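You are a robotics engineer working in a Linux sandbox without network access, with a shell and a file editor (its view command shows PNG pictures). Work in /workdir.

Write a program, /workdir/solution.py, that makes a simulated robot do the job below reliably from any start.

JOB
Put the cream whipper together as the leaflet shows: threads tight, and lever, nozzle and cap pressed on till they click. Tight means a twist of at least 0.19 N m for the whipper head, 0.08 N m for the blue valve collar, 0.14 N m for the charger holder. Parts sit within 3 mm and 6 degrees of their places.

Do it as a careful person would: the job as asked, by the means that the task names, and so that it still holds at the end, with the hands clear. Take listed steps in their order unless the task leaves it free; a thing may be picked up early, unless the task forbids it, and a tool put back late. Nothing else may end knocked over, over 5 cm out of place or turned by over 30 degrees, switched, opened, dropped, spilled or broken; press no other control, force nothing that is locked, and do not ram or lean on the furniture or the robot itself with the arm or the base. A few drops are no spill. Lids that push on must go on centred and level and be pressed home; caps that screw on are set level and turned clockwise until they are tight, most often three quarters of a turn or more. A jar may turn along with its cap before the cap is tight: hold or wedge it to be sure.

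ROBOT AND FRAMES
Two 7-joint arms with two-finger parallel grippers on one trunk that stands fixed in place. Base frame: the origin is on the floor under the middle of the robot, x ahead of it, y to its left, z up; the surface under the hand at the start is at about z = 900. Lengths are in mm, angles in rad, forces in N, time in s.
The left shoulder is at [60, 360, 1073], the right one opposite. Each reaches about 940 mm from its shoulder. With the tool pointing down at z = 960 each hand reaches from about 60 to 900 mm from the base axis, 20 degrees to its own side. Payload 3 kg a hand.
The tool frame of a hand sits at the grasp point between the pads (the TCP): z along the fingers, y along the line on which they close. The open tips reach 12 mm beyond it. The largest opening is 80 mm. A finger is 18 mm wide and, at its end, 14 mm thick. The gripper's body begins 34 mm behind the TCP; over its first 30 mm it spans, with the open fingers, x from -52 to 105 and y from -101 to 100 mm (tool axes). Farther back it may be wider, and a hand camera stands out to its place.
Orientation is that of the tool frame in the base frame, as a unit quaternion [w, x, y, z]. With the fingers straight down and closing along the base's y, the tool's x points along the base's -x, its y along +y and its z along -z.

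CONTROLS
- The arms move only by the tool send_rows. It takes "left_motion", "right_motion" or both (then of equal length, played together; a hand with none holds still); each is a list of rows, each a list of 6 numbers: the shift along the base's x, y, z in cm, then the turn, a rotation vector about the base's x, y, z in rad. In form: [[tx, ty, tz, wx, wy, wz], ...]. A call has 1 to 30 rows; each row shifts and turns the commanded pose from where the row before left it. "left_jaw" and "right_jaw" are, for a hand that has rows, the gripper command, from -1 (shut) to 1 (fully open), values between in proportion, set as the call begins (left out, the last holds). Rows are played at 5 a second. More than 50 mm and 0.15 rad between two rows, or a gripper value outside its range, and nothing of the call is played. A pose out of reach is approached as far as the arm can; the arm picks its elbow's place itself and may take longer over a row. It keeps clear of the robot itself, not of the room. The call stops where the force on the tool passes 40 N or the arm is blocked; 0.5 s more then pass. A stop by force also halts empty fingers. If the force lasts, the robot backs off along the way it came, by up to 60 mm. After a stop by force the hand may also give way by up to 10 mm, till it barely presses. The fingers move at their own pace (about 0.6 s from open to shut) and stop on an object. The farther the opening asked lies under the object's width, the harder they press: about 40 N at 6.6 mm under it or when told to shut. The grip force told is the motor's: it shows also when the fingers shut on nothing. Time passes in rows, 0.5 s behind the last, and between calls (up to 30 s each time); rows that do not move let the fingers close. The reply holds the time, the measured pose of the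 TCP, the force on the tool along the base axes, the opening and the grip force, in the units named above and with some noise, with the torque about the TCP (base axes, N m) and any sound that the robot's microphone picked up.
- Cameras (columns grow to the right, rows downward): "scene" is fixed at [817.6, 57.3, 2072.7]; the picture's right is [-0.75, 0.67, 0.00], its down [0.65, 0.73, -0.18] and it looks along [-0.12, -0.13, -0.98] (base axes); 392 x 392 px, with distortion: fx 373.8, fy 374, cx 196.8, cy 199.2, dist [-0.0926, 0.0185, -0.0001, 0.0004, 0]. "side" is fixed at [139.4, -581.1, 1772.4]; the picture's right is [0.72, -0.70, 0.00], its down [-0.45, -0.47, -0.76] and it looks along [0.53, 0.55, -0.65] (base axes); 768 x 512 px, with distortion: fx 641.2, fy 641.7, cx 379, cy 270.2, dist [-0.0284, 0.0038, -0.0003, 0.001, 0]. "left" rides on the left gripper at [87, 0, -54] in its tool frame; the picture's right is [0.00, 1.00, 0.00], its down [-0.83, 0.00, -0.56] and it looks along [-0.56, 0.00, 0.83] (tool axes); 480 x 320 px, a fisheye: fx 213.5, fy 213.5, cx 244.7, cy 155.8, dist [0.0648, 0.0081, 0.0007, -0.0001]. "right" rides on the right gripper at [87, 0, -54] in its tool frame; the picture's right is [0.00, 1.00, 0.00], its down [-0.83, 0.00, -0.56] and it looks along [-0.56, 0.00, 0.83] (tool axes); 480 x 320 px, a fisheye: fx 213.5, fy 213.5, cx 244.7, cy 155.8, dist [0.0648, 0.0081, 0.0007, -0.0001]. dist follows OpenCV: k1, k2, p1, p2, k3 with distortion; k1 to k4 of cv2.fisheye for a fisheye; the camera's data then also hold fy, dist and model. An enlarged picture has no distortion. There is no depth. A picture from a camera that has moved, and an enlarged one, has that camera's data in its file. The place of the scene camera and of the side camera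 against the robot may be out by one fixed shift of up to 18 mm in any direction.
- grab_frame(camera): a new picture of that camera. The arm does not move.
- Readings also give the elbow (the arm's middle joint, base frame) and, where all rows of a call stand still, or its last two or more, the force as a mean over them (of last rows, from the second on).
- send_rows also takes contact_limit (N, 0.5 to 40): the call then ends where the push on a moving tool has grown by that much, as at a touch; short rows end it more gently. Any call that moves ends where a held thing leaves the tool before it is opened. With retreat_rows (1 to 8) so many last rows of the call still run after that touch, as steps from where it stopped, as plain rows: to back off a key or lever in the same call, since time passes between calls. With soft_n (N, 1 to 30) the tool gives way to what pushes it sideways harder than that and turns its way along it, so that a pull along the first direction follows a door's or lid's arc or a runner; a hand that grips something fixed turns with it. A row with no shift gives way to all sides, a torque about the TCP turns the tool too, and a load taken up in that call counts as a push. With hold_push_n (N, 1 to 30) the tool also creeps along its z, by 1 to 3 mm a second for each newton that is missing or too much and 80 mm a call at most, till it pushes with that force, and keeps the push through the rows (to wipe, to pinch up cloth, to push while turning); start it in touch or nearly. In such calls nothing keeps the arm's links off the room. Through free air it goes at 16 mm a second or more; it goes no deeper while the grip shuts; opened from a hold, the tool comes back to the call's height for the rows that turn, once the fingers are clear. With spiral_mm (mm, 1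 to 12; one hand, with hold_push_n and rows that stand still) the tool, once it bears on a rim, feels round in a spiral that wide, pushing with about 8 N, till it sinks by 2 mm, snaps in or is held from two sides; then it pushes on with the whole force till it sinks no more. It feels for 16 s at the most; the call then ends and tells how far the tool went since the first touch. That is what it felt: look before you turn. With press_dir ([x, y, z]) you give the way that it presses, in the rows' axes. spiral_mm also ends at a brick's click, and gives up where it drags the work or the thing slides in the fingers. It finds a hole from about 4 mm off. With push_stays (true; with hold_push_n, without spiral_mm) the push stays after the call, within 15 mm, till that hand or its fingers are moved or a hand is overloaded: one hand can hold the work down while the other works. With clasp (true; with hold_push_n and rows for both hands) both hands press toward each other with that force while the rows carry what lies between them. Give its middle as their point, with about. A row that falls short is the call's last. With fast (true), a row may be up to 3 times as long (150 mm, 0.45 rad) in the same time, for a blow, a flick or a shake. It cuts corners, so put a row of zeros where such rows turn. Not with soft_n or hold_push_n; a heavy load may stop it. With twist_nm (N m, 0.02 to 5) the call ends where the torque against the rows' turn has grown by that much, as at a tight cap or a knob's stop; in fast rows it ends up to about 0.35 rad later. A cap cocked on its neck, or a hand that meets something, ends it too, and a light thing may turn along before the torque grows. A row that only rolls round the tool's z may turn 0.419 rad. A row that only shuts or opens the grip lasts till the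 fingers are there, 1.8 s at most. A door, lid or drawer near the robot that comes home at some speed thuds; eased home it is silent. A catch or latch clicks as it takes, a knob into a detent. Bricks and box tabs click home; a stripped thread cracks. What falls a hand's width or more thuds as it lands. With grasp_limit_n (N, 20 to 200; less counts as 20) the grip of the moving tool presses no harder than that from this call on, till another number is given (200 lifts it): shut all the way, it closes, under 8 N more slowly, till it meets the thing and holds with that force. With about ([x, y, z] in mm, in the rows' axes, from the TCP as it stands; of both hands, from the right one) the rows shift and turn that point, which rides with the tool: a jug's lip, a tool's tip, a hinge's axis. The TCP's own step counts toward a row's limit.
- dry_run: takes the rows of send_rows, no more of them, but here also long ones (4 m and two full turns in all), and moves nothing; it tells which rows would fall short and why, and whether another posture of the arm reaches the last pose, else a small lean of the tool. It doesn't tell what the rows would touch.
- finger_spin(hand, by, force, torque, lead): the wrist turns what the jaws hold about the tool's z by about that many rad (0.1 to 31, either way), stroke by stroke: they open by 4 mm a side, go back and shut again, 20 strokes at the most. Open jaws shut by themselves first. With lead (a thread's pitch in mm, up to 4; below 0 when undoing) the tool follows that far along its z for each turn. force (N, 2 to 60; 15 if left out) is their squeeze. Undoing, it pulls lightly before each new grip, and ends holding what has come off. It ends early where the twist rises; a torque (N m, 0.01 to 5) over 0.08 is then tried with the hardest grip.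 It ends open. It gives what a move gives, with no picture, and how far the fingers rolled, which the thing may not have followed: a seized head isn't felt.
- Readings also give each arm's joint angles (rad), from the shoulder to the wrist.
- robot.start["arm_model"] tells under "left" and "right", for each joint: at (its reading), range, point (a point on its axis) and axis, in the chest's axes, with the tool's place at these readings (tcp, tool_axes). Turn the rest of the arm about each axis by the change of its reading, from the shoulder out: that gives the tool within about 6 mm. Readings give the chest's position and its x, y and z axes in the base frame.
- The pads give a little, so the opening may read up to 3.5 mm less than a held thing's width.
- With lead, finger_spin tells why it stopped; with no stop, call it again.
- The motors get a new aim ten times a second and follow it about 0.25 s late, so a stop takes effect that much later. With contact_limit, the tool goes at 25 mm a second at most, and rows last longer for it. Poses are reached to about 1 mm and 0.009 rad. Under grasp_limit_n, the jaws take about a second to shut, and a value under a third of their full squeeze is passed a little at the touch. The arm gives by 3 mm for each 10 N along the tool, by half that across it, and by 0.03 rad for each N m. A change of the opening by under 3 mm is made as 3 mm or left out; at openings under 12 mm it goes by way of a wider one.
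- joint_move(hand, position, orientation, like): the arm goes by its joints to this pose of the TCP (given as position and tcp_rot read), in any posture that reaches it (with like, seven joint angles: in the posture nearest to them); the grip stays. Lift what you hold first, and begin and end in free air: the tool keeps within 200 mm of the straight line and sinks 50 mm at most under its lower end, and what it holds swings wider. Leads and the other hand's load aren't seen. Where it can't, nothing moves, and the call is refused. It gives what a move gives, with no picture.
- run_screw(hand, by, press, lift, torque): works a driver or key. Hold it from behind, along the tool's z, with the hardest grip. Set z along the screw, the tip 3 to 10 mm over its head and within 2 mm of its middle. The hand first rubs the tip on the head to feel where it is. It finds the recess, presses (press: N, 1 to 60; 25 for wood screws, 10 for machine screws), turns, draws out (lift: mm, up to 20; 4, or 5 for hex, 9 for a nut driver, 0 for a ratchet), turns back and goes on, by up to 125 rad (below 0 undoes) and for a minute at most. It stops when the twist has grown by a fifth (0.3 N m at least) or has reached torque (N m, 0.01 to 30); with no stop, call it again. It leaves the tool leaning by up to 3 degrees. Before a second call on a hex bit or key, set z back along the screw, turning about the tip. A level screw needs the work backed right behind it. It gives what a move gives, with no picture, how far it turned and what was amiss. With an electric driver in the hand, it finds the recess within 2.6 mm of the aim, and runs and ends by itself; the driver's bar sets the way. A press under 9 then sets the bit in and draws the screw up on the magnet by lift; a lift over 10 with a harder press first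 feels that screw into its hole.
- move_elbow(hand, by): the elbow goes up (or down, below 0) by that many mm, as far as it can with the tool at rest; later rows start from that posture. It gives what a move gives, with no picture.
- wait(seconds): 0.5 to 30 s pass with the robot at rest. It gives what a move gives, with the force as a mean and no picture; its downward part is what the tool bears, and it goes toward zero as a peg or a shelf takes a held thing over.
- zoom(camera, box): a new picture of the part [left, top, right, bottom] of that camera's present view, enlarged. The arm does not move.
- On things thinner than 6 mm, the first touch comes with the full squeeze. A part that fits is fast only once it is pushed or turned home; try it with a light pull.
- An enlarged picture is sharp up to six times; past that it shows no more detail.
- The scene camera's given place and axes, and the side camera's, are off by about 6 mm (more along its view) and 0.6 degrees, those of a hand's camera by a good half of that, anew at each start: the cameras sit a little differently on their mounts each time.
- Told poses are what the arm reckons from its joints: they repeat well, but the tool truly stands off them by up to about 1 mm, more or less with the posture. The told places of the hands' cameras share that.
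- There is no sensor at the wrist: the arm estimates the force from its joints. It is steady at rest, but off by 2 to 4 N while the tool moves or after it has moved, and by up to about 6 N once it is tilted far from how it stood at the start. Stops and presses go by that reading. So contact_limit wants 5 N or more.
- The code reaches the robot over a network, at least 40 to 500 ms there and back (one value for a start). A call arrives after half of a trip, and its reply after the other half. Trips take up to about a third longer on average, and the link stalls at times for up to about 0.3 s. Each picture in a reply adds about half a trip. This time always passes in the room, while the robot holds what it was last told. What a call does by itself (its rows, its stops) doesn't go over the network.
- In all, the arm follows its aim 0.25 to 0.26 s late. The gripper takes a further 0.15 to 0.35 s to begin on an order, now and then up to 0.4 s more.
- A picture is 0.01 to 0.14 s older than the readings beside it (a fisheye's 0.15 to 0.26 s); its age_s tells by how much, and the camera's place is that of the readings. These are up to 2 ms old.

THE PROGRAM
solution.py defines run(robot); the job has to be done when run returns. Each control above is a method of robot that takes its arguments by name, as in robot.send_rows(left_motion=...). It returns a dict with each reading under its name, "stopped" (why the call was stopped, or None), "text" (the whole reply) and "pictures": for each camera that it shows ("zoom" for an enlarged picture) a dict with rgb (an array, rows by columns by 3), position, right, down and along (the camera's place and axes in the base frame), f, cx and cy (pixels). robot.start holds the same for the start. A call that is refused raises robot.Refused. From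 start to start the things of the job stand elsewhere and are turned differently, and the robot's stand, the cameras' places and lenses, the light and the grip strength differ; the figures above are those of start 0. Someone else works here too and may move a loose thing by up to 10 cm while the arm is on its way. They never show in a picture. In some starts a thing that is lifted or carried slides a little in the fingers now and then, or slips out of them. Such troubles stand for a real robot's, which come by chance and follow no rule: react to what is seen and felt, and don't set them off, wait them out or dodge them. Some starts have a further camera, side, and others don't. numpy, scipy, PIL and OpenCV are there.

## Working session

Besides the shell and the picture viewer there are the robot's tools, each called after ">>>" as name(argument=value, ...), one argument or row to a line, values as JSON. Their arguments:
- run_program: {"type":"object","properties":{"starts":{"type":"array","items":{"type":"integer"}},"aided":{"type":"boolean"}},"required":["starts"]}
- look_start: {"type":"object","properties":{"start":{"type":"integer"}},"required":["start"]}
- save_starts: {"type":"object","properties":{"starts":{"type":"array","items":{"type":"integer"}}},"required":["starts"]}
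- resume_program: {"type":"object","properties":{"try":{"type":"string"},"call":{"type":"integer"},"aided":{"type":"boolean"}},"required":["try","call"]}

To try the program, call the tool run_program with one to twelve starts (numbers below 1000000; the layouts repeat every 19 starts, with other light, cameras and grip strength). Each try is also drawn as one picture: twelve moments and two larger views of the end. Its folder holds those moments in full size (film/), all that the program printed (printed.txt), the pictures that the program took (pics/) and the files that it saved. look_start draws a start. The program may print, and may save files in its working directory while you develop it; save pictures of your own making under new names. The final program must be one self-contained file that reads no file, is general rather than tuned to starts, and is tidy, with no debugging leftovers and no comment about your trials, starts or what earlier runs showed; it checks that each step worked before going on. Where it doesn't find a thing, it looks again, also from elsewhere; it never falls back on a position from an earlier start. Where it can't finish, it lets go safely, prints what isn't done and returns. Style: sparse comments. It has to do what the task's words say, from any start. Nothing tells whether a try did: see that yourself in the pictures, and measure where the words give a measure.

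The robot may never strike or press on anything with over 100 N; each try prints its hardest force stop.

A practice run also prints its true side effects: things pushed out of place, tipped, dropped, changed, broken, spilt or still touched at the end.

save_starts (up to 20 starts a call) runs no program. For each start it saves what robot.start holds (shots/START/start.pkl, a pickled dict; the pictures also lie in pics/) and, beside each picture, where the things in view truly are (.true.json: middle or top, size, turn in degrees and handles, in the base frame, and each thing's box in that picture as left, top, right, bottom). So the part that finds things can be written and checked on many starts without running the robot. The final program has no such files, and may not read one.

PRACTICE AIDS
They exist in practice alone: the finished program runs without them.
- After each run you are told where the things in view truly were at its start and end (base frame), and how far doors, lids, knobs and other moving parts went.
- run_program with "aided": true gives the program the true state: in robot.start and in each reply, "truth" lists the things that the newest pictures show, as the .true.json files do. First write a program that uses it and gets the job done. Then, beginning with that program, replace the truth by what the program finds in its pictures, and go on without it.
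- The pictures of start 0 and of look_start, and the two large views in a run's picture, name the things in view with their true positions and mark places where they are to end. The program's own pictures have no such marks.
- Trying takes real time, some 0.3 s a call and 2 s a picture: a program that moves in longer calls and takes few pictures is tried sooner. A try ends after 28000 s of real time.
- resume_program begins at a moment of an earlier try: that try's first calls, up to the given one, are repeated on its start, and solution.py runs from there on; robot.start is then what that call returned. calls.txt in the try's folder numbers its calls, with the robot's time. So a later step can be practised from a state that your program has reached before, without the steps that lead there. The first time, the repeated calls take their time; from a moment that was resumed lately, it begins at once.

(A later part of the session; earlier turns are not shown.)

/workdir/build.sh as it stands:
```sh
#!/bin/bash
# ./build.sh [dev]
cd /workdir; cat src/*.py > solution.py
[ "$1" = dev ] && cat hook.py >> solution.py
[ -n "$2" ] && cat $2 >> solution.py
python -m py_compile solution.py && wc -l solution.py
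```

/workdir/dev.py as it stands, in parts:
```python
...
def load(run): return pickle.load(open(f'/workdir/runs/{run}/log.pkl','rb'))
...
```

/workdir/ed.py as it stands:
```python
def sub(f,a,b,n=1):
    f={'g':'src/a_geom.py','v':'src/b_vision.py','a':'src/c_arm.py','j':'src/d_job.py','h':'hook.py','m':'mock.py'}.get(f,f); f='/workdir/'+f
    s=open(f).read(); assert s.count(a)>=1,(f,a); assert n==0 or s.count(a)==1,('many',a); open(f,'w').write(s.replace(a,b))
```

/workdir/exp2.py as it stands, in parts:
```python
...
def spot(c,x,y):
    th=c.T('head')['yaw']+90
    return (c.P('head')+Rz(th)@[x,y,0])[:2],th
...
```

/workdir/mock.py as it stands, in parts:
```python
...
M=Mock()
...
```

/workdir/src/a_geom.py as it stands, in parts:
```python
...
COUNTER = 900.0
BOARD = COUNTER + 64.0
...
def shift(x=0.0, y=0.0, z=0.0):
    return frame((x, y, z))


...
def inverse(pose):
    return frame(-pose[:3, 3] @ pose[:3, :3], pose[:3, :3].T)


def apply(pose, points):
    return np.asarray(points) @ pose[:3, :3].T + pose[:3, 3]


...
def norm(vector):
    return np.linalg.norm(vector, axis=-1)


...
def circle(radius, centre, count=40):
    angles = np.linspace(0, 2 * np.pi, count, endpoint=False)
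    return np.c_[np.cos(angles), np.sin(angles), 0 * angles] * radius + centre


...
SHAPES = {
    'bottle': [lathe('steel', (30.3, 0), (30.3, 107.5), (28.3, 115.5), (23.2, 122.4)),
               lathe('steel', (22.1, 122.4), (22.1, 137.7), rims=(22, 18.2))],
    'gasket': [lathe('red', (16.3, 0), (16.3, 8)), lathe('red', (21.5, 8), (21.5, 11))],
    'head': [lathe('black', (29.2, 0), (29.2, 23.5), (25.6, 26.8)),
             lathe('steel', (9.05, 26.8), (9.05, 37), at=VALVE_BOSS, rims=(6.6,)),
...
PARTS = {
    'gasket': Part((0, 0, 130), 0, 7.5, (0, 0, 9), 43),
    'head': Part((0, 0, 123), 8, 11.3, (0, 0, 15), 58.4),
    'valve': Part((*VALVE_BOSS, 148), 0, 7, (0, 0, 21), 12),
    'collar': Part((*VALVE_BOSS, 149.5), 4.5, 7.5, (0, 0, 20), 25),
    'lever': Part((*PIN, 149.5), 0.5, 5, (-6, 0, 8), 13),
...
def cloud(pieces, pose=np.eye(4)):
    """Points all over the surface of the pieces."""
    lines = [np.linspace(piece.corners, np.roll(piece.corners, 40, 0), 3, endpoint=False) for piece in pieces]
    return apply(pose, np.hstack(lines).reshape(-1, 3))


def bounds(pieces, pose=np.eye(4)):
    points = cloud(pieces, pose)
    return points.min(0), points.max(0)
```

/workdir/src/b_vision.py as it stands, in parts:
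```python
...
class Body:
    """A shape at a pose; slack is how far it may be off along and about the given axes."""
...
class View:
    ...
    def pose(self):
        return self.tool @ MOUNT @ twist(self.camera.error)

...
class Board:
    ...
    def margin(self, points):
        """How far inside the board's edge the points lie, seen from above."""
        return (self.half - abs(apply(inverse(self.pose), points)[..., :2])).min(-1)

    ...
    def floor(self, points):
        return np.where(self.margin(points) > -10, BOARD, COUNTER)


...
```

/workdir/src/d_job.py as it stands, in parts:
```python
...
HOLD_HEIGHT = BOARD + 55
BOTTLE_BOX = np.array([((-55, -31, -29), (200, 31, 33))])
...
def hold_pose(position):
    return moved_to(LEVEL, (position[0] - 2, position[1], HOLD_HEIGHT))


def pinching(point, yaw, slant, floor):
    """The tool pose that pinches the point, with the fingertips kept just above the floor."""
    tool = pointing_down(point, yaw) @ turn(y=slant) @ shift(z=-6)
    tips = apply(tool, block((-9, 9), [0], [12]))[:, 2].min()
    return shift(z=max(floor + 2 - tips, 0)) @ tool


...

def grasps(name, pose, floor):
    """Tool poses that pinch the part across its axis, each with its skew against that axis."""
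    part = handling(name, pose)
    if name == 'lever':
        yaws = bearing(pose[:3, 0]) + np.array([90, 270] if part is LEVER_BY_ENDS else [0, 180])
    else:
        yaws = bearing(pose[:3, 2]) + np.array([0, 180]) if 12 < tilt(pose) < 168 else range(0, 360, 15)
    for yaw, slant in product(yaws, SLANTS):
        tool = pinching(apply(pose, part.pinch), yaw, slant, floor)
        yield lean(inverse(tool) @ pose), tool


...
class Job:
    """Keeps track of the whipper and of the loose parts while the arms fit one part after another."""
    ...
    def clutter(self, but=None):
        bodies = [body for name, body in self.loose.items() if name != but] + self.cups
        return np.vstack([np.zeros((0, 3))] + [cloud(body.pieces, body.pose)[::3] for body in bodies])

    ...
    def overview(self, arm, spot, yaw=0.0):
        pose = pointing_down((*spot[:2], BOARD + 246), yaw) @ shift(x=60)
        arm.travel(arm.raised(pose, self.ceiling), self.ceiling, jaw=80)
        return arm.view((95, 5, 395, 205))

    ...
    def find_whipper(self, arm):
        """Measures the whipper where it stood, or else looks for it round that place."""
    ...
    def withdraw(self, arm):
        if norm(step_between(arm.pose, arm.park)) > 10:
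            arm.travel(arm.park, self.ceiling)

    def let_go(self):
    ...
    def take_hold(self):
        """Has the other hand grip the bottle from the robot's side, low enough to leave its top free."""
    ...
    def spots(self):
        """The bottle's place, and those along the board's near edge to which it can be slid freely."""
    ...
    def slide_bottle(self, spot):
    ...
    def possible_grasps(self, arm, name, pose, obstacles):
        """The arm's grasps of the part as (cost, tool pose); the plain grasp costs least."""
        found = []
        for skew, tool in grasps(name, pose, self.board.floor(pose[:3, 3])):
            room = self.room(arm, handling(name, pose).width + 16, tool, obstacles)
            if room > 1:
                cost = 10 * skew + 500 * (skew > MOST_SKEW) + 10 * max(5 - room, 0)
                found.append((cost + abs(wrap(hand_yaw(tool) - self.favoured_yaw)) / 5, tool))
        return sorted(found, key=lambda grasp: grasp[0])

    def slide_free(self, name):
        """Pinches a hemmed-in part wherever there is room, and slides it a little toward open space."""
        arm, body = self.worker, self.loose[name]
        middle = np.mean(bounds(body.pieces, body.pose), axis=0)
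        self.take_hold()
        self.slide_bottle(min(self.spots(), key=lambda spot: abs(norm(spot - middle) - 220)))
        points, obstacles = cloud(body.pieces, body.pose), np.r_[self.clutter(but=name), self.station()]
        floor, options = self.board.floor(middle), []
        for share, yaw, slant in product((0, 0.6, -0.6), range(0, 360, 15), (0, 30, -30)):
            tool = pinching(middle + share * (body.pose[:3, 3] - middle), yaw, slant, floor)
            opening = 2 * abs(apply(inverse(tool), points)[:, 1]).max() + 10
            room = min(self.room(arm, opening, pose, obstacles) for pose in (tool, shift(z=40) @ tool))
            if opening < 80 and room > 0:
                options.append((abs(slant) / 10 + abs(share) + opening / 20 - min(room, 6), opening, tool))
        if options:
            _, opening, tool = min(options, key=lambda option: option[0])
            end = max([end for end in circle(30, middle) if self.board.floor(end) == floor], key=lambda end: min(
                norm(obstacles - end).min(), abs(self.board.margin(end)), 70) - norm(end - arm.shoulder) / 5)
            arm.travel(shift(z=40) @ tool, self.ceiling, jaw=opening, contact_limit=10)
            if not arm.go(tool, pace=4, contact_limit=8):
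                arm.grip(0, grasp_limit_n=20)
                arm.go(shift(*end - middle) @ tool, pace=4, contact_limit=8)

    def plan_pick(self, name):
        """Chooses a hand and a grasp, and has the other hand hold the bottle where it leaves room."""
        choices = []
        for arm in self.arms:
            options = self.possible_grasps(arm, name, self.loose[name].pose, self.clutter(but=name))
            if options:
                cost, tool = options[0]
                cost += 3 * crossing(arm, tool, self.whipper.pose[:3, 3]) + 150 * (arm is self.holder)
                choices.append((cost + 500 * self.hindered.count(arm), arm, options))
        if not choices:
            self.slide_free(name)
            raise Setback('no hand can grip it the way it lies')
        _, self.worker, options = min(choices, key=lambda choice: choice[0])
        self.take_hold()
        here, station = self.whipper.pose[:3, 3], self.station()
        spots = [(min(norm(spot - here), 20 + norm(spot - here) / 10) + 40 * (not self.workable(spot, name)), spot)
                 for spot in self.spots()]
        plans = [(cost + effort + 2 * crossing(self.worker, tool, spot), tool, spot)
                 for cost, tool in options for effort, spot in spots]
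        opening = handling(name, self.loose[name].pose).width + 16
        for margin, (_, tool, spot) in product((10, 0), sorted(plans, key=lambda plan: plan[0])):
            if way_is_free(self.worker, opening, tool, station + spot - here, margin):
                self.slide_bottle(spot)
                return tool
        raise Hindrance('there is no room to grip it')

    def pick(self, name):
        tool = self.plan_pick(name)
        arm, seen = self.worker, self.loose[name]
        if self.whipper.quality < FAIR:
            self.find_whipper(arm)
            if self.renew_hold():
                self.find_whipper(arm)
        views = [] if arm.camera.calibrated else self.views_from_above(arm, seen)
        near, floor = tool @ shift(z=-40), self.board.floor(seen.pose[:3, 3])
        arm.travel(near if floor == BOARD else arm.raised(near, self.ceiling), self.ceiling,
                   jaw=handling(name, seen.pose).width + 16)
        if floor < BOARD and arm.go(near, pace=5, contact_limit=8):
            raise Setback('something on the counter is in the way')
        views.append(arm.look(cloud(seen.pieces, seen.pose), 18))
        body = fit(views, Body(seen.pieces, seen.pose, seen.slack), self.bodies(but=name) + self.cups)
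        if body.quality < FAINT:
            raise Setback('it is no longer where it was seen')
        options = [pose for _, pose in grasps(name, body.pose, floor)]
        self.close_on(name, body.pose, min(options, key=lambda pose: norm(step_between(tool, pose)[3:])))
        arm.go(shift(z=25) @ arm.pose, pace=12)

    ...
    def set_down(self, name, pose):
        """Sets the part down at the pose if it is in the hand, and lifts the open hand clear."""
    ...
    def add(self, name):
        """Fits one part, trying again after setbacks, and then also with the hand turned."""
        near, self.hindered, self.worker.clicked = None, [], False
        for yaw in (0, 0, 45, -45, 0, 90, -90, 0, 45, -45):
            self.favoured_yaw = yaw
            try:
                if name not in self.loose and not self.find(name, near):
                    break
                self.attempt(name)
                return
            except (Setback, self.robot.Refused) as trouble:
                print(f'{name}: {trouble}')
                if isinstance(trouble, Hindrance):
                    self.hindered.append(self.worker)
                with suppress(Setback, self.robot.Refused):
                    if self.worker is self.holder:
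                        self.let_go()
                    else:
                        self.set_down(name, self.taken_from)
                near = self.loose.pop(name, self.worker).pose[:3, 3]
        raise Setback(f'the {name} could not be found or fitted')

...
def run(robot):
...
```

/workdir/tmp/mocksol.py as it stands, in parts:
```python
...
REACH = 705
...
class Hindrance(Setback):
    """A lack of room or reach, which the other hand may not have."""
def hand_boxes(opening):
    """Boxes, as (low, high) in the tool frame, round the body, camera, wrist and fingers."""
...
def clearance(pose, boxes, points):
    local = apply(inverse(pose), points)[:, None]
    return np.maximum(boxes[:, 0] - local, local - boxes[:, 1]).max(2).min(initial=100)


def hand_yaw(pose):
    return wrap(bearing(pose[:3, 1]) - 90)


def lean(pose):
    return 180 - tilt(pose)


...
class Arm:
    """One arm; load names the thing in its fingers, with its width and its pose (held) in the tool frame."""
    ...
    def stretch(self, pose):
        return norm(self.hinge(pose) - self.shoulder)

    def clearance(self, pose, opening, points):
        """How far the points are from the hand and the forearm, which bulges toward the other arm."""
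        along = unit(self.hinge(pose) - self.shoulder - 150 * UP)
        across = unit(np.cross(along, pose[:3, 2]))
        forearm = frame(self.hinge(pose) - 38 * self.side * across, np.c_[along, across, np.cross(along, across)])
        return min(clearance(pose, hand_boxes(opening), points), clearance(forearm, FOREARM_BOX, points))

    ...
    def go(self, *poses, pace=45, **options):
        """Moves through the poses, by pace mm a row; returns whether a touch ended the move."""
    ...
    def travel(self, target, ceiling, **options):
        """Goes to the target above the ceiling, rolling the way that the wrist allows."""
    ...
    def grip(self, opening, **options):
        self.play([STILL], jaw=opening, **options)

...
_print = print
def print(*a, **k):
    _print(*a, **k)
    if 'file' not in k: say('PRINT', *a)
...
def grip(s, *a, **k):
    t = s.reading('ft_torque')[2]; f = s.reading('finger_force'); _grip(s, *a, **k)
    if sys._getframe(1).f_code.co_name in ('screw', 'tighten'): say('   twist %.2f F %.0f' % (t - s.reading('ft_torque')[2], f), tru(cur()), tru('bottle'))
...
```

```bash
cd /workdir && cat hook.py && ls runs 2>/dev/null | tail -3; ls | head -80
```

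```text
# ---------------- dev hook
import pickle, sys, traceback, time
np.set_printoptions(precision=1, suppress=True, linewidth=200)
LOG = open('log.txt', 'w'); PICS = []; S = dict(truth=None, clock=0, job=None)
def say(*a): print('%6.1f' % S['clock'], *a, file=LOG, flush=True)
_print = print
def print(*a, **k):
    _print(*a, **k)
    if 'file' not in k: say('PRINT', *a)
def T(n):
    return next((t for t in S['truth'] or [] if t['name'].endswith(n)), None)
def err(n, pose):
    t = T(n)
    if t is None: return 'at %s y%.0f t%.0f' % (pose[:3, 3], bearing(pose[:3, 0]), tilt(pose))
    lo, hi = bounds(SHAPES[n], pose); c = apply(pose, np.mean(bounds(SHAPES[n]), 0))
    s = 'err %s' % np.r_[c[:2] - t['centre'][:2], lo[2] - t['foot_top_z'][0]]
    if n in KEYED: s += ' dyaw %.1f' % wrap(bearing(pose[:3, 0]) - t['yaw'] - 90)
    if t['tilt'] > 1 or tilt(pose) > 1.5: s += ' tilt %.0f/true %.0f' % (tilt(pose), t['tilt'])
    return s
def tru(n):
    t = T(n)
    return '' if t is None else '| %s %d,%d,%d y%d t%d' % (n, *t['centre'][:2], t['foot_top_z'][0], t['yaw'] + 90, t['tilt'])
class Proxy:
    def __init__(s, r): s.r = r; s.start = r.start; s.Refused = r.Refused; S['truth'] = r.start.get('truth')
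    def __getattr__(s, k):
        def call(**a):
            r = getattr(s.r, k)(**a); S['clock'] = r.get('clock', S['clock'])
            if r.get('truth'): S['truth'] = list({t['name']: t for t in (S['truth'] or []) + r['truth']}.values())
            st = [f.name for f in traceback.extract_stack() if f.name in vars(Job) or f.name in vars(Arm)]
            if k == 'zoom':
                arm = S['job'].arms[a['camera'] == 'right']; p = dict(r['pictures']['zoom']); p['rgb'] = cv2.imencode('.png', p['rgb'])[1]
                w = S['job'].whipper
                PICS.append(dict(tag=st, n=cur(), hand=arm.name, pic=p, p=arm.reading('position'), o=arm.reading('opening'), box=a['box'], truth=S['truth'], clock=S['clock'],
                                 error=arm.camera.error, weight=arm.camera.weight, held=arm.held, whipper=w and w.pose, done=list(S['job'].done), loose={n: b.pose for n, b in S['job'].loose.items()}))
            elif k == 'send_rows':
                h = 'left' if 'left_motion' in a else 'right'
                ex = [l[:190] for l in r['text'].split('\n') if not l.startswith(('clock', 'left_', 'right_', 'chest', 'head pan', 'left joints', 'right joints', 'stops so far', 'hardest press')) and 'as much as was asked' not in l]
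                if ex or 'press' in st or (r['stopped'] and 'probe' not in st):
                    say('   ', '/'.join(st[-3:-1]), np.array(r[h + '_position']), 'F', np.array(r[h + '_force']), 'o', r[h + '_opening'], r[h + '_finger_force'], tru(cur()), *ex)
            return r
        return call
def cur(): return next((n for n in PARTS if n not in S['job'].done), 'cap')
def after(cls, name, f):
    g = getattr(cls, name)
    def wrapped(s, *a, **k):
        r = g(s, *a, **k); f(s, r, *a, **k); return r
    setattr(cls, name, wrapped)
def werr(j): return err('head', j.seat('head')) if 'head' in j.done else err('bottle', j.whipper.pose)
after(Job, '__init__', lambda j, r, *a: S.update(job=j))
SEEN = {}
def _scan(j, r, arm, spot, names, *a, **k):
    say('scan', arm.name, np.array(spot[:2]))
    for n, b in j.loose.items():
        if SEEN.get(n) is not b: SEEN[n] = b; say('  found', n, 'q%.2f' % b.quality, err(n, b.pose))
after(Job, 'scan', _scan)
after(Job, 'inspect', lambda j, r, arm, *a: say('inspect', arm.name, 'q%.2f' % j.whipper.quality, werr(j), 'cam', arm.camera.error * np.repeat([1, 57.3], 3)))
after(Job, 'read_head', lambda j, r: say('read_head q%.2f' % j.whipper.quality, werr(j), tru('head')))
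after(Job, 'on_seat', lambda j, r, n, v: say('on_seat', n, 'q%.2f' % r.quality, err(n, r.pose)))
after(Job, 'plan_pick', lambda j, r, n: say('PLAN', n, j.worker.name, 'yaw %.0f lean %.0f' % (hand_yaw(r), lean(r)), 'bottle', j.whipper.pose[:2, 3], tru('bottle')))
after(Job, 'close_on', lambda j, r, n, p, t: (0, say('gripped', n, 'q%.2f' % S['q'], 'skew %.0f' % lean(j.worker.held), err(n, j.worker.pose @ j.worker.held), 'o', j.worker.reading('opening'), j.worker.reading('finger_force'))))
after(Job, 'bring', lambda j, r, n: say('hover', n, 'yaw %.0f lean %.0f' % (hand_yaw(r), lean(r)), 'q%.2f' % S['q'], 'whipper', werr(j), 'held q%.2f' % S['hq'], j.worker.held[:3, 3], err(n, j.worker.pose @ j.worker.held)))
after(Job, 'lower', lambda j, r, n, home: say('lower', n, r, 'off', j.worker.pose[:3, 3] - home[:3, 3], tru(n)))
after(Job, 'probe', lambda j, r, n: say('probe', n, '%.1f' % r, tru(n), tru('bottle')))
after(Job, 'slide_free', lambda j, r, n: say('slide_free', j.worker.pose[:3, 3], 'yaw %.0f' % hand_yaw(j.worker.pose), j.worker.reading('opening'), tru(n), tru('bottle')))
after(Job, 'renew_hold', lambda j, r: r and say('RENEWED', j.holder.pose[:3, 3], tru('bottle')))
_grip = Arm.grip
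def grip(s, *a, **k):
    t = s.reading('ft_torque')[2]; f = s.reading('finger_force'); _grip(s, *a, **k)
    if sys._getframe(1).f_code.co_name in ('screw', 'tighten'): say('   twist %.2f F %.0f' % (t - s.reading('ft_torque')[2], f), tru(cur()), tru('bottle'))
Arm.grip = grip
_put = Job.set_down
def set_down(j, n, p): say('trouble', j.worker.pose[:3, 3], tru(n)); _put(j, n, p); say('cleared', tru(n))
Job.set_down = set_down
_hold = Job.take_hold
def take_hold(j):
    t = S['clock']; arm = j.arms[j.worker is j.arms[0]]
    try: _hold(j)
    finally:
        if S['clock'] > t: say('hold', arm.name, 'q%.2f' % S['q'], arm.pose[:3, 3], tru('bottle'))
Job.take_hold = take_hold
_fit, _pih = fit, pose_in_hand
def fit(*a, **k): b = _fit(*a, **k); S['q'] = b.quality; return b
def pose_in_hand(v, n, held, *a):
    r = _pih(v, n, held, *a); S['hq'] = r[1]
    if r[0] is not held: say('   SLID', held[:3, 3], '->', r[0][:3, 3], 'q%.2f' % r[1], err(n, v.tool @ r[0]))
    return r
_assemble = Job.assemble
def assemble(j):
    try: _assemble(j)
    except Setback: raise
    except Exception: say(traceback.format_exc()); raise
Job.assemble = assemble
_run = run
def run(robot):
    try: _run(Proxy(robot))
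    except BaseException: say(traceback.format_exc()); _print(traceback.format_exc()[-300:])
    say('END', *[tru(n) for n in SHAPES]); pickle.dump(PICS, open('log.pkl', 'wb'))
023_start132
023_start134
023_start135
__pycache__
base0.py
build.sh
dev.py
ed.py
exp2.py
exp3.py
exp4.py
exp_base.py
exp_head.py
hook.py
kin.py
lg.sh
lv.py
mkresume.py
mock.py
mockloop.sh
mont.py
pics
refit.py
runs
shapefit.py
sheet.py
shots
solution.py
src
start0
sum.sh
tmp
```

```bash
cd /workdir && ls 023_start135 && grep -n "no room\|slide_free\|found lever\|PLAN lever\|hold " 023_start135/log.txt | tail -40 | cut -c1-190; tail -2 023_start135/log.txt | cut -c1-500
```

```text
ls: cannot access '023_start135': No such file or directory
tail: cannot open '023_start135/log.txt' for reading: No such file or directory
```

```bash
cd /workdir && ls runs/023_start135 && grep -n "no room\|slide_free\|found lever\|PLAN lever\|hold " runs/023_start135/log.txt | tail -40 | cut -c1-190; tail -2 runs/023_start135/log.txt | cut -c1-500
```

```text
calls.txt
film
film.png
log.pkl
log.txt
pics
printed.txt
solution.py
7:  13.3   found lever q0.96 err [1.7 0.6 0. ] dyaw 0.2
15:  56.2 hold left q0.59 [ 658.2   -9.7 1018.6] | bottle 660,-10,964 y0 t0
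16:  62.1 PLAN lever right yaw 0 lean 0 bottle [582.9  21.6] | bottle 582,22,964 y0 t0
21:  97.4   found lever q0.83 err [-0.8  0.4  1. ] dyaw 90.0 tilt 90/true 90
22: 107.3 PLAN lever right yaw 51 lean 24 bottle [583.1  66.7] | bottle 583,67,964 y0 t0
29: 146.5   found lever q0.98 err [ 0.7 -0.1  1. ] dyaw 90.0 tilt 90/true 90
30: 146.5 PLAN lever right yaw -1 lean 42 bottle [583.2  66.8] | bottle 583,67,964 y0 t0
37: 180.2   found lever q1.00 err [0.3 0.3 0. ] dyaw 0.2
38: 180.2 PLAN lever right yaw 88 lean 0 bottle [583.2  66.8] | bottle 583,67,964 y0 t0
43: 213.6   found lever q0.92 err [-0.4  0.2  7. ] dyaw -179.2 tilt 168/true 170
44: 213.6 PLAN lever right yaw -171 lean 42 bottle [583.2  66.8] | bottle 583,67,964 y0 t0
50: 257.5   found lever q0.92 err [-0.5  0.2  1. ] dyaw -90.7 tilt 90/true 90
51: 257.5 PLAN lever right yaw -11 lean 6 bottle [583.2  66.8] | bottle 583,67,964 y0 t0
58: 289.0   found lever q0.93 err [0.1 0.4 1. ] dyaw -91.0 tilt 90/true 90
59: 289.0 PLAN lever right yaw -1 lean 42 bottle [583.2  66.8] | bottle 583,67,964 y0 t0
65: 323.1   found lever q0.93 err [ 0.3 -0.3  0. ] dyaw -0.8
66: 323.1 PLAN lever right yaw -87 lean 0 bottle [583.2  66.8] | bottle 583,67,964 y0 t0
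71: 357.3   found lever q0.67 err [-0.8 -1.   1. ] dyaw 88.5 tilt 90/true 90
72: 391.1 slide_free [ 643.4 -176.9  977.7] yaw -165 8.1 | lever 645,-173,963 y114 t90 | bottle 583,7,964 y0 t0
77: 403.3   found lever q0.72 err [-0.6  1.   1. ] dyaw 91.5 tilt 90/true 90
78: 403.3 PRINT lever: there is no room to grip it
82: 412.2   found lever q0.94 err [-0.3  0.4  1. ] dyaw 90.0 tilt 90/true 90
83: 412.2 PRINT lever: there is no room to grip it
87: 421.0   found lever q0.92 err [0.  0.4 1. ] dyaw 90.0 tilt 90/true 90
88: 421.0 PRINT lever: there is no room to grip it
92: 429.6   found lever q0.96 err [-0.7  0.2  1. ] dyaw 90.1 tilt 90/true 90
93: 429.6 PRINT lever: there is no room to grip it
97: 438.1   found lever q0.95 err [-0.5 -0.1  1. ] dyaw 90.0 tilt 90/true 90
98: 438.1 PRINT lever: there is no room to grip it
102: 446.6   found lever q0.94 err [-0.1  0.2  1. ] dyaw 90.1 tilt 90/true 90
103: 446.6 PRINT lever: there is no room to grip it
107: 455.1   found lever q0.93 err [-0.2  0.1  1. ] dyaw 90.0 tilt 90/true 90
108: 455.1 PRINT lever: there is no room to grip it
112: 463.5   found lever q0.94 err [-0.   0.2  1. ] dyaw 90.1 tilt 90/true 90
113: 463.5 PRINT lever: there is no room to grip it
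117: 472.0   found lever q0.93 err [-0.2  0.3  1. ] dyaw 90.0 tilt 90/true 90
118: 472.0 PRINT lever: there is no room to grip it
 490.7 PRINT Not fitted: lever.
 490.7 END | bottle 583,7,964 y0 t0 | gasket 600,140,964 y0 t0 | head 730,145,964 y0 t0 | valve 600,260,964 y0 t0 | collar 730,270,964 y0 t0 | lever 645,-173,963 y105 t90 | charger 745,-160,964 y0 t0 | holder 745,-250,964 y0 t0 | nozzle 615,-250,964 y0 t0 | cap 675,-330,964 y0 t0
```

```bash
cd /workdir && cat mockloop.sh ed.py; cat > fastmock.py <<'EOF'
"""dev: mock without vision. python fastmock.py START dropprob  (env like mock.py)"""
import sys,os
src=open('/workdir/mock.py').read().replace('run(M)\n','')
exec(src)
class DV:
    def __init__(s,arm): s.tool=arm.pose; s.camera=arm.camera; arm.camera.calibrated=True
Arm.view=lambda s,box: DV(s)
def name_of(pieces): return next((n for n in SHAPES if pieces is SHAPES[n] and n!='bottle'),'bottle')
def true_pose(n): return (M.P['head']@shift(z=-123) if 'head' in S['job'].done else M.P['bottle']) if n=='bottle' else M.P[n]
def _fit(views,body,others=()):
    p=true_pose(name_of(body.pieces)); body.quality=float(norm(p[:3,3]-body.pose[:3,3])<15)
    if body.quality: body.pose=p
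    return body
def _pih(v,n,held,*a): return held,1
def best_turn(views,name,pieces,pose,slack,others=()): return _fit(views,Body(pieces,pose))
def scan(j,arm,spot,names,yaw,floors):
    j.overview(arm,spot,yaw)
    for n in names:
        if norm(M.P[n][:2,3]-spot[:2])<300: j.loose[n]=Body(SHAPES[n],M.P[n],quality=1)
Job.scan=scan
S['q']=S['hq']=1
if 'PRE' in os.environ: exec(os.environ['PRE'])
run(M)
print('RESULT',start,len(S['job'].done),'t=%.0f'%M.t)
EOF
export PYTHONPATH=.:$PYTHONPATH OMP_NUM_THREADS=1 OPENBLAS_NUM_THREADS=1; ./build.sh dev; time python fastmock.py 2 0
```

```text
#!/bin/bash
# ./mockloop.sh PROB s1 s2 ...  (uses tmp/mocksol.py) -> tmp/mo_S.txt
export PYTHONPATH=.:$PYTHONPATH OMP_NUM_THREADS=1 OPENBLAS_NUM_THREADS=1 SOL=/workdir/tmp/mocksol.py; cd /workdir; p=$1; shift
for s in "$@"; do nice -n 19 timeout 1500 python mock.py $s $p > tmp/mo_$s.txt 2>&1; done
def sub(f,a,b,n=1):
    f={'g':'src/a_geom.py','v':'src/b_vision.py','a':'src/c_arm.py','j':'src/d_job.py','h':'hook.py','m':'mock.py'}.get(f,f); f='/workdir/'+f
    s=open(f).read(); assert s.count(a)>=1,(f,a); assert n==0 or s.count(a)==1,('many',a); open(f,'w').write(s.replace(a,b))
1523 solution.py
gasket: in place (+0.0 mm)
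WARN hands left head [ 579.  -30. 1115.] -0.31695340675283035 42.0 ['fasten', 'screw']
head: tight at 0.25 N m (+0.2 mm)
valve: in place (+0.2 mm)
collar: tight at 0.25 N m (+0.2 mm)
lever: clicked on (+0.2 mm)
charger: in place (+0.2 mm)
holder: tight at 0.25 N m (+0.2 mm)
nozzle: clicked on (+0.2 mm)
cap: clicked on (+0.2 mm)
The whipper is assembled.
RESULT 2 9 t=644
real	0m14.137s
user	0m13.957s
sys	0m0.096s
```

```bash
cd /workdir && cat > fm.sh <<'EOF'
#!/bin/bash
# ./fm.sh PROB FROM TO
export PYTHONPATH=.:$PYTHONPATH OMP_NUM_THREADS=1 OPENBLAS_NUM_THREADS=1 SOL=/workdir/tmp/fmsol.py; cd /workdir; mkdir -p tmp/fm; rm -f tmp/fm/*; cat src/*.py hook.py > $SOL
seq $2 $3 | xargs -P2 -I{} sh -c "timeout 200 python fastmock.py {} $1 > tmp/fm/{}.txt 2>&1; rm -f tmp/m{}/log.pkl"
cat tmp/fm/*.txt | grep RESULT | awk '{print $3}' | sort | uniq -c; grep -L "is assembled" tmp/fm/*.txt | tr '\n' ' '; echo; cat tmp/fm/*.txt | grep -c landed
cat tmp/fm/*.txt | grep -E "^[a-z]+: " | grep -v "mm)" | cut -d: -f2- | sort | uniq -c | sort -rn
EOF
chmod +x fm.sh; time timeout 570 ./fm.sh 0.2 300 339
```

```text
      1 1
      1 2
      1 5
      1 7
     36 9
tmp/fm/310.txt tmp/fm/314.txt tmp/fm/317.txt tmp/fm/332.txt 
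79
     39  it has to be gripped from another side
     24  the nozzle is not in the fingers
     18  there is no room to grip it
     14  the holder is not in the fingers
      9  no hand can grip it the way it lies
      8  the valve is not in the fingers
      7  the lever is not in the fingers
      7  the gasket is not in the fingers
      6  the head is not in the fingers
      6  the charger is not in the fingers
      5  the collar is not in the fingers
      3  the cap is not in the fingers
      2  there is no room to turn it round
real	5m38.414s
user	10m57.754s
sys	0m2.296s
```

```bash
cd /workdir && for s in 310 314 317 332; do echo "== $s"; grep -v "mm)" tmp/fm/$s.txt | uniq -c | cut -c1-170 | tail -22; done; cat tmp/fm/*.txt | grep WARN | grep -v "hands left head\|hands right head" | cut -c1-170 | head -20
```

```text
== 310
      1 WARN hands left head [ 575.  -82. 1115.] -0.31695340675271666 41.99999999999997 ['fasten', 'screw']
      1 landed lever [ 648.8 -202.1  971.1] tilt 90.0 dir -134 bottle [575. -37.]
      1 lever: the lever is not in the fingers
      1 lever: it has to be gripped from another side
      1 released lever tilt 24 fall -0 [735.5 -44.3 973.7] yaw -60 lean 42
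      1 landed nozzle [510.1 -60.7 909.6] tilt 90.0 dir 144 bottle [575.   8.]
     10 nozzle: the nozzle is not in the fingers
      1 Stopped: the nozzle could not be found or fitted.
      1 Not fitted: nozzle, cap.
      1 RESULT 310 7 t=904
== 314
      1 WARN hands left head [ 627.  -30. 1115.] -0.31695340675231876 42.0 ['fasten', 'screw']
      1 landed charger [517.   -1.9 909. ] tilt 90.0 dir -118 bottle [627. -30.]
      1 charger: the charger is not in the fingers
      1 charger: no hand can grip it the way it lies
      1 WARN hit charger charger [464.1 -66.8 916.9] ['set_down', 'set_down']
      1 landed charger [510.6   8.5 909. ] tilt 90.0 dir 55 bottle [627. -30.]
      1 charger: the charger is not in the fingers
      7 charger: no hand can grip it the way it lies
      1 Stopped: the charger could not be found or fitted.
      1 Not fitted: charger, holder, nozzle, cap.
      1 RESULT 314 5 t=571
== 317
      1 WARN hands left head [ 623.  -32. 1115.] -0.31695340675231876 42.00000000000003 ['fasten', 'screw']
      1 WARN hands left valve [ 623.   -32.  1127.1] -2.3207044735718796 42.0 ['assemble', 'face_lever_away']
      1 WARN hands right valve [ 621.  -32. 1019.] -0.20319539607769244 -180.0 ['assemble', 'face_lever_away']
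      1 landed valve [700.2  61.9 970. ] tilt 90.0 dir 112 bottle [623. -32.]
      1 valve: the valve is not in the fingers
      1 valve: it has to be gripped from another side
      1 landed valve [631.  -91.9 970. ] tilt 90.0 dir 23 bottle [623. -32.]
      1 valve: the valve is not in the fingers
      7 valve: there is no room to grip it
      1 Stopped: the valve could not be found or fitted.
      1 Not fitted: valve, collar, lever, charger, holder, nozzle, cap.
      1 RESULT 317 2 t=595
== 332
      1 landed head [628.2 -19.9 993.2] tilt 90.0 dir 59 bottle [583. -82.]
      1 head: the head is not in the fingers
      1 landed head [622.8 -15.5 993.2] tilt 90.0 dir 144 bottle [583. -82.]
      1 head: the head is not in the fingers
      8 head: there is no room to grip it
      1 Stopped: the head could not be found or fitted.
      1 Not fitted: head, valve, collar, lever, charger, holder, nozzle, cap.
      1 RESULT 332 1 t=339
WARN hands left valve [ 580.6  -86.1 1127.2] -2.320704473572505 42.00000000000003 ['assemble', 'face_lever_away']
WARN hands right valve [ 578.6  -86.1 1019. ] -0.2031953960777244 -180.0 ['assemble', 'face_lever_away']
WARN hands left valve [ 623.9  -35.9 1127.1] -2.3207044735718796 41.99999999999997 ['assemble', 'face_lever_away']
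WARN hands right valve [ 621.9  -35.9 1019. ] -0.2031953960777244 -180.0 ['assemble', 'face_lever_away']
WARN hands left valve [ 627.   -28.  1127.1] -2.3207044735719933 42.0000000000002 ['assemble', 'face_lever_away']
WARN hands right valve [ 625.  -28. 1019.] -0.2031953960777031 -180.0 ['assemble', 'face_lever_away']
WARN hands left nozzle [ 639.9 -142.2  988.5] -0.9472105840643508 -137.12940737382527 ['attempt', 'pick']
WARN hit holder holder [ 438.6 -127.   918.6] ['set_down', 'set_down']
WARN hit charger charger [464.1 -66.8 916.9] ['set_down', 'set_down']
WARN hands left valve [ 579.   -97.  1127.1] -2.320704473572505 42.00000000000023 ['assemble', 'face_lever_away']
WARN hands right valve [ 577.  -97. 1019.] -0.20319539607773152 -180.0 ['assemble', 'face_lever_away']
WARN hands left valve [ 623.   -32.  1127.1] -2.3207044735718796 42.0 ['assemble', 'face_lever_away']
WARN hands right valve [ 621.  -32. 1019.] -0.20319539607769244 -180.0 ['assemble', 'face_lever_away']
WARN hands right valve [ 623.    43.  1127.2] -2.3207044735727322 41.99999999999997 ['assemble', 'face_lever_away']
WARN hands left valve [ 621.   43. 1019.] -0.20319539607768888 -180.0 ['assemble', 'face_lever_away']
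WARN hands left valve [ 623.9  -35.9 1127.1] -2.3207044735718796 41.99999999999997 ['assemble', 'face_lever_away']
WARN hands right valve [ 621.9  -35.9 1019. ] -0.2031953960777244 -180.0 ['assemble', 'face_lever_away']
WARN hands left valve [ 627.   -28.  1127.2] -2.3207044735719933 42.0000000000002 ['assemble', 'face_lever_away']
WARN hands right valve [ 625.  -28. 1019.] -0.20319539607769244 -180.0 ['assemble', 'face_lever_away']
WARN hands left valve [ 623.   -32.  1127.1] -2.3207044735718796 42.0 ['assemble', 'face_lever_away']
```

```bash
cd /workdir && export PYTHONPATH=.:$PYTHONPATH OMP_NUM_THREADS=1 OPENBLAS_NUM_THREADS=1; cat > tmp/pre1.py <<'EOF'
_pp=Job.plan_pick
def pp(j,n):
    try: return _pp(j,n)
    except Hindrance:
        opts=j.possible_grasps(j.worker,n,j.loose[n].pose,j.clutter(but=n))
        _print('DBG',j.worker.name,len(j.spots()),[(round(c),round(hand_yaw(t)),round(lean(t))) for c,t in opts][:4],[np.round(s[:2]) for s in j.spots()][::4], clearance(hold_pose(j.whipper.pose[:3,3]),np.r_[hand_boxes(60), BOTTLE_BOX],j.clutter())); raise
Job.plan_pick=pp
EOF
for s in 317 332; do PRE="$(cat tmp/pre1.py)" python fastmock.py $s 0.2 | grep DBG | head -3 & done; wait; grep -A12 "PLAN nozzle" tmp/m310/log.txt | sed -n 10,26p | cut -c1-200
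```

```text
DBG left 6 [(1116, -36, 30), (1176, -36, 24), (1180, 144, 24), (1236, -36, 18)] [array([583., -82.]), array([583., -97.])] 8.01828876107777
DBG right 6 [(514, 144, 42), (574, 144, 36), (1102, -36, 30), (1134, 144, 30)] [array([583., -82.]), array([583., -97.])] 8.01828876107777
DBG right 6 [(509, 144, 42), (569, 144, 36), (1107, -36, 30), (1129, 144, 30)] [array([583., -82.]), array([583., -97.])] 8.01828876107777
DBG right 8 [(1174, 23, 24), (1182, -157, 24), (1234, 23, 18), (1242, -157, 18)] [array([623., -32.]), array([623.,  13.])] 14.161914105314956
DBG left 8 [(1285, 23, 12), (1311, -157, 12), (1345, 23, 6), (1371, -157, 6)] [array([623., -32.]), array([623.,  13.])] 14.161914105314935
DBG right 8 [(1173, 23, 24), (1183, -157, 24), (1233, 23, 18), (1243, -157, 18)] [array([623., -32.]), array([623.,  13.])] 14.161914105314906
 666.0 inspect right q1.00 err [0. 0. 0.] dyaw 0.0 cam [0. 0. 0. 0. 0. 0.]
 676.6 PRINT nozzle: the nozzle is not in the fingers
 676.6 trouble [491.6 -47.1 980.9] | nozzle 492,-47,900 y-126 t90
 679.2 cleared | nozzle 492,-47,900 y-126 t90
 702.8 inspect right q1.00 err [0. 0. 0.] dyaw 0.0 cam [0. 0. 0. 0. 0. 0.]
 719.4 hold right q1.00 [ 573. -247. 1019.] | bottle 575,-247,964 y0 t0
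 719.4 PLAN nozzle left yaw 144 lean 42 bottle [ 575. -247.] | bottle 575,-247,964 y0 t0
 729.2 inspect left q1.00 err [0. 0. 0.] dyaw 0.0 cam [0. 0. 0. 0. 0. 0.]
 745.8 PRINT nozzle: the nozzle is not in the fingers
 745.8 trouble [491.6 -47.1 980.9] | nozzle 492,-47,900 y-126 t90
 748.4 cleared | nozzle 492,-47,900 y-126 t90
 762.0 PLAN nozzle left yaw -36 lean 42 bottle [ 575. -262.] | bottle 575,-262,964 y0 t0
 769.8 inspect left q1.00 err [0. 0. 0.] dyaw 0.0 cam [0. 0. 0. 0. 0. 0.]
 779.4 PRINT nozzle: the nozzle is not in the fingers
 779.4 trouble [491.6 -47.1 980.9] | nozzle 492,-47,900 y-126 t90
 782.0 cleared | nozzle 492,-47,900 y-126 t90
 786.0 PLAN nozzle left yaw -36 lean 42 bottle [ 575. -262.] | bottle 575,-262,964 y0 t0
```

```bash
cd /workdir && python - <<'EOF'
import json,glob
for s in (0,4,10):
    f=sorted(glob.glob(f'shots/{s}/pics/*scene.true.json'))[0]
    d=json.load(open(f)); d=d if isinstance(d,list) else d.get('things',d)
    for t in d:
        if not any(t['name'].endswith(n) for n in 'gasket valve charger head collar lever holder nozzle cap'.split()): print(s,{k:v for k,v in t.items() if k!='box'})
EOF
```

```text
0 {'name': 'whipper bottle', 'centre': [660.0, 40.0, 1033.0], 'size': [60.0, 60.0, 138.0], 'yaw': -90.0, 'tilt': 0, 'foot_top_z': [964.0, 1102.0]}
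0 {'name': 'kitchen scale tare button', 'centre': [664.0, 465.0, 919.0], 'handles': [[664.0, 465.0, 921.0]], 'moves': 'slides', 'axis': [0.0, 0.0, -1.0], 'now': -0.0, 'shut_open': [0.0, 2.0]}
0 {'name': 'pastry board', 'centre': [685.0, 40.0, 938.0], 'size': [780.0, 310.0, 76.0], 'yaw': -90.0, 'tilt': 0, 'foot_top_z': [900.0, 976.0]}
0 {'name': 'dial', 'centre': [890.0, 350.0, 948.0], 'moves': 'turns', 'axis': [0.0, 0.0, -1.0], 'pivot': [890.0, 350.0, 939.0], 'now': 0.0, 'shut_open': [0.0, 355.0]}
4 {'name': 'whipper bottle', 'centre': [710.0, -160.0, 1033.0], 'size': [60.0, 60.0, 138.0], 'yaw': -90.0, 'tilt': 0, 'foot_top_z': [964.0, 1102.0]}
4 {'name': 'pastry board', 'centre': [735.0, -160.0, 938.0], 'size': [780.0, 310.0, 76.0], 'yaw': -90.0, 'tilt': 0, 'foot_top_z': [900.0, 976.0]}
10 {'name': 'whipper bottle', 'centre': [710.0, -10.0, 1033.0], 'size': [60.0, 60.0, 138.0], 'yaw': -90.0, 'tilt': 0, 'foot_top_z': [964.0, 1102.0]}
```

View /workdir/start0/pics/000_side.png

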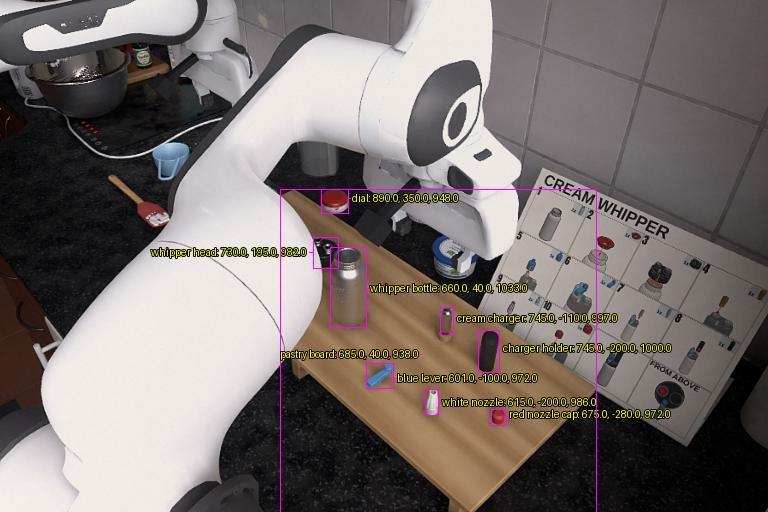

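```bash
cd /workdir && export PYTHONPATH=.:$PYTHONPATH OMP_NUM_THREADS=1 OPENBLAS_NUM_THREADS=1; mkdir -p tmp/src023 && cp src/*.py tmp/src023/ && python - <<'EOF'
from ed import sub
s=open('src/d_job.py').read()
a=s.index('    def slide_free(self, name):'); b=s.index('    def plan_pick(self, name):')
new='''    def slide_free(self, name):
        """Pinches a hemmed-in part wherever there is room, and slides it toward open space."""
        arm, body = self.worker, self.loose[name]
        middle, points = np.mean(bounds(body.pieces, body.pose), axis=0), cloud(body.pieces, body.pose)
        self.take_hold()
        self.slide_bottle(min(self.spots(), key=lambda spot: abs(norm(spot - middle) - 220)))
        self.let_go()
        obstacles, options = np.r_[self.clutter(but=name), cloud(self.whipper.pieces, self.whipper.pose)], []
        for share, yaw, slant in product((0, 0.6, -0.6), range(0, 360, 15), (0, 30, -30)):
            tool = pinching(middle + share * (body.pose[:3, 3] - middle), yaw, slant, floor_under(body.pose))
            opening = 2 * abs(apply(inverse(tool), points)[:, 1]).max() + 10
            room = min(self.room(arm, opening, pose, obstacles) for pose in (tool, shift(z=40) @ tool))
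            if opening < 80 and room > 0:
                options.append((abs(slant) / 10 + abs(share) + opening / 20 - min(room, 6), opening, [tool]))
        if not options or middle[2] > HOLD_HEIGHT:
            return
        _, opening, way = min(options, key=lambda option: option[0])

        def openness(pose):
            space = min(norm(obstacles - pose[:3, 3]).min(), 2 * abs(self.board.margin(pose[:3, 3])), 130)
            strain = max(arm.stretch(pose) - REACH + 150, 0) / 5 + norm(pose[:3, 3] - middle) / 20
            return space - strain - 500 * (self.room(arm, opening, pose, obstacles) < 0)

        for _ in range(8):
            way.append(max([way[-1]] + [shift(*step) @ way[-1] for step in circle(12, 0, 16)], key=openness))
        arm.travel(shift(z=40) @ way[0], self.ceiling, jaw=opening, contact_limit=10)
        if not arm.go(way[0], pace=4, contact_limit=8):
            arm.grip(0, grasp_limit_n=20)
            arm.go(*way, pace=4, contact_limit=8)

'''
open('src/d_job.py','w').write(s[:a]+new+s[b:])
sub('j','''def pinching(point''','''def floor_under(pose):
    return BOARD if pose[2, 3] > BOARD - 10 else COUNTER


def pinching(point''')
sub('j','def grasps(name, pose, floor):','def grasps(name, pose):')
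sub('j','yaw, slant, floor)\n        yield','yaw, slant, floor_under(pose))\n        yield')
sub('j','grasps(name, pose, self.board.floor(pose[:3, 3])):','grasps(name, pose):')
sub('j','self.board.floor(seen.pose[:3, 3])','floor_under(seen.pose)')
sub('j','grasps(name, body.pose, floor)]','grasps(name, body.pose)]')
sub('j','''        raise Hindrance('there is no room to grip it')''','''        if self.hindered:
            self.slide_free(name)
        raise Hindrance('there is no room to grip it')''')
sub('j','for yaw in (0, 0, 45, -45, 0, 90, -90, 0, 45, -45):','for yaw in (0, 0, 45, -45, 0, 90, -90) * 2:')
EOF
timeout 570 ./fm.sh 0.2 300 339
```

```text
      1 8
     39 9
tmp/fm/317.txt 
90
     44  it has to be gripped from another side
     20  the nozzle is not in the fingers
     16  no hand can grip it the way it lies
     14  the holder is not in the fingers
      9  the valve is not in the fingers
      7  there is no room to grip it
      7  the lever is not in the fingers
      7  the gasket is not in the fingers
      6  the head is not in the fingers
      6  the collar is not in the fingers
      6  the cap is not in the fingers
      5  the charger is not in the fingers
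      2  there is no room to turn it round
```

```bash
cd /workdir; for s in 317 332; do echo "== $s"; grep -v "mm)\|WARN hands" tmp/fm/$s.txt | uniq -c | cut -c1-170 | tail -22; done; for f in tmp/fm/*.txt; do a=$(grep -c "landed" $f); b=$(grep -c "not in the fingers" $f); [ $b -gt $a ] && echo $f $a $b; done;  cat tmp/fm/*.txt | grep WARN | grep -v "hands left head\|hands right head\|face_lever" | cut -c1-170 | head -20
```

```text
== 317
      1 landed valve [700.2  61.9 970. ] tilt 90.0 dir 112 bottle [623. -32.]
      1 valve: the valve is not in the fingers
      1 valve: it has to be gripped from another side
      1 landed valve [631.  -91.9 970. ] tilt 90.0 dir 23 bottle [623. -32.]
      1 valve: the valve is not in the fingers
      2 valve: there is no room to grip it
      2 valve: it has to be gripped from another side
      1 landed valve [666.7 -18.7 970. ] tilt 90.0 dir 101 bottle [623.  28.]
      1 valve: the valve is not in the fingers
      1 landed collar [656.3 -98.5 976.5] tilt 90.0 dir 178 bottle [623. -17.]
      1 collar: the collar is not in the fingers
      1 collar: it has to be gripped from another side
      1 landed collar [639.3 -91.  964. ] tilt 0.0 dir 0 bottle [623.  58.]
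      1 landed cap [570.6 -61.4 909.5] tilt 90.0 dir 107 bottle [623. -62.]
      1 cap: the cap is not in the fingers
     13 cap: no hand can grip it the way it lies
      1 Stopped: the cap could not be found or fitted.
      1 Not fitted: cap.
      1 RESULT 317 8 t=1660
== 332
      1 landed head [628.2 -19.9 993.2] tilt 90.0 dir 59 bottle [583. -82.]
      1 head: the head is not in the fingers
      1 landed head [622.8 -15.5 993.2] tilt 90.0 dir 144 bottle [583. -82.]
      1 head: the head is not in the fingers
      2 head: there is no room to grip it
      1 released head tilt 90 fall 0 [605.8   9.5 993.2] yaw 45 lean 0
      1 head: there is no room to grip it
      1 released head tilt 90 fall -0 [608.9  33.4 993.2] yaw -120 lean 0
      1 landed nozzle [644.6  -0.6 973.6] tilt 90.0 dir 68 bottle [583. -22.]
      1 nozzle: the nozzle is not in the fingers
      1 nozzle: it has to be gripped from another side
      1 The whipper is assembled.
      1 RESULT 332 9 t=1098
WARN hands left nozzle [ 640.2 -142.5  988.5] -0.9639276813632023 -137.12940737382567 ['attempt', 'pick']
WARN hit nozzle nozzle [454.6 -49.3 916.9] ['set_down', 'set_down']
WARN hands right nozzle [ 449.7  -77.  1107. ] -1.7000000000000455 -180.0 ['take_hold', 'let_go']
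WARN hit holder holder [ 461.1 -103.9  918.6] ['set_down', 'set_down']
WARN hit charger charger [500.8 -30.5 915. ] ['set_down', 'set_down']
```

```bash
cd /workdir && export PYTHONPATH=.:$PYTHONPATH OMP_NUM_THREADS=1 OPENBLAS_NUM_THREADS=1; python - <<'EOF'
from ed import sub
sub('j','''    def let_go(self):
        arm = self.holder
''','''    def let_go(self):
        """Brings the hands to their parking places, the one at the bottle last."""
        for arm in self.arms:
            if arm is not self.holder:
                with suppress(Setback):
                    self.withdraw(arm)
        arm = self.holder
''')
sub('j','''        self.let_go()
        self.withdraw(self.worker)
        self.find_whipper(arm)''','''        self.let_go()
        self.find_whipper(arm)''')
sub('j','''            self.withdraw(self.worker)
            self.let_go()
        for ahead''','''            self.let_go()
        for ahead''')
sub('j','''            if self.worker.load:
                self.set_down(self.worker.load, self.taken_from)
            if self.worker is not self.holder:
                self.withdraw(self.worker)
''','''            if self.worker.load in PARTS:
                self.set_down(self.worker.load, self.taken_from)
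''')
EOF
timeout 570 ./fm.sh 0.2 340 383
```

```text
      1 3
      2 6
     41 9
tmp/fm/362.txt tmp/fm/375.txt tmp/fm/378.txt 
89
     46  it has to be gripped from another side
     28  no hand can grip it the way it lies
     16  the nozzle is not in the fingers
     15  the holder is not in the fingers
     10  the gasket is not in the fingers
     10  the cap is not in the fingers
      9  the lever is not in the fingers
      8  the charger is not in the fingers
      7  the collar is not in the fingers
      6  the head is not in the fingers
      5  the valve is not in the fingers
      2  there is no room to grip it
```

```bash
cd /workdir && for s in 362 375 378; do echo "== $s"; grep -v "mm)\|WARN hands" tmp/fm/$s.txt | uniq -c | cut -c1-170 | tail -12; done; for f in tmp/fm/*.txt; do a=$(grep -c "landed" $f); b=$(grep -c "not in the fingers" $f); [ $b -gt $a ] && echo $f $a $b; done;  cat tmp/fm/*.txt | grep WARN | grep -v "hands left head\|hands right head\|face_lever" | cut -c1-170 | head -20
```

```text
== 362
      1 lever: it has to be gripped from another side
      1 released lever tilt 18 fall -0 [ 603.9 -149.7  973.3] yaw 0 lean 30
      1 landed holder [520.6  62.7 913.5] tilt 90.0 dir -140 bottle [578.3   0.1]
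      1 holder: the holder is not in the fingers
      1 holder: no hand can grip it the way it lies
      1 WARN hit holder holder [456.   44.2 918.6] ['set_down', 'set_down']
      1 landed holder [463.   27.5 913.5] tilt 90.0 dir 66 bottle [ 580.7 -224.9]
      1 holder: the holder is not in the fingers
     11 holder: no hand can grip it the way it lies
      1 Stopped: the holder could not be found or fitted.
      1 Not fitted: holder, nozzle, cap.
      1 RESULT 362 6 t=1118
== 375
      1 landed holder [505.7 -54.7 913.5] tilt 90.0 dir -65 bottle [623. -62.]
      1 holder: the holder is not in the fingers
     13 holder: no hand can grip it the way it lies
      1 Stopped: the holder could not be found or fitted.
      1 Not fitted: holder, nozzle, cap.
      1 RESULT 375 6 t=1032
== 378
      1 landed collar [684.2  91.7 976.5] tilt 90.0 dir -83 bottle [579. -82.]
      1 collar: the collar is not in the fingers
     13 collar: it has to be gripped from another side
      1 Stopped: the collar could not be found or fitted.
      1 Not fitted: collar, lever, charger, holder, nozzle, cap.
      1 RESULT 378 3 t=600
WARN hands left gasket [ 573.6  -95.8 1115.4] -0.5429138990269848 -38.63125290071403 ['attempt', 'fasten']
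WARN hit holder holder [456.   44.2 918.6] ['set_down', 'set_down']
```

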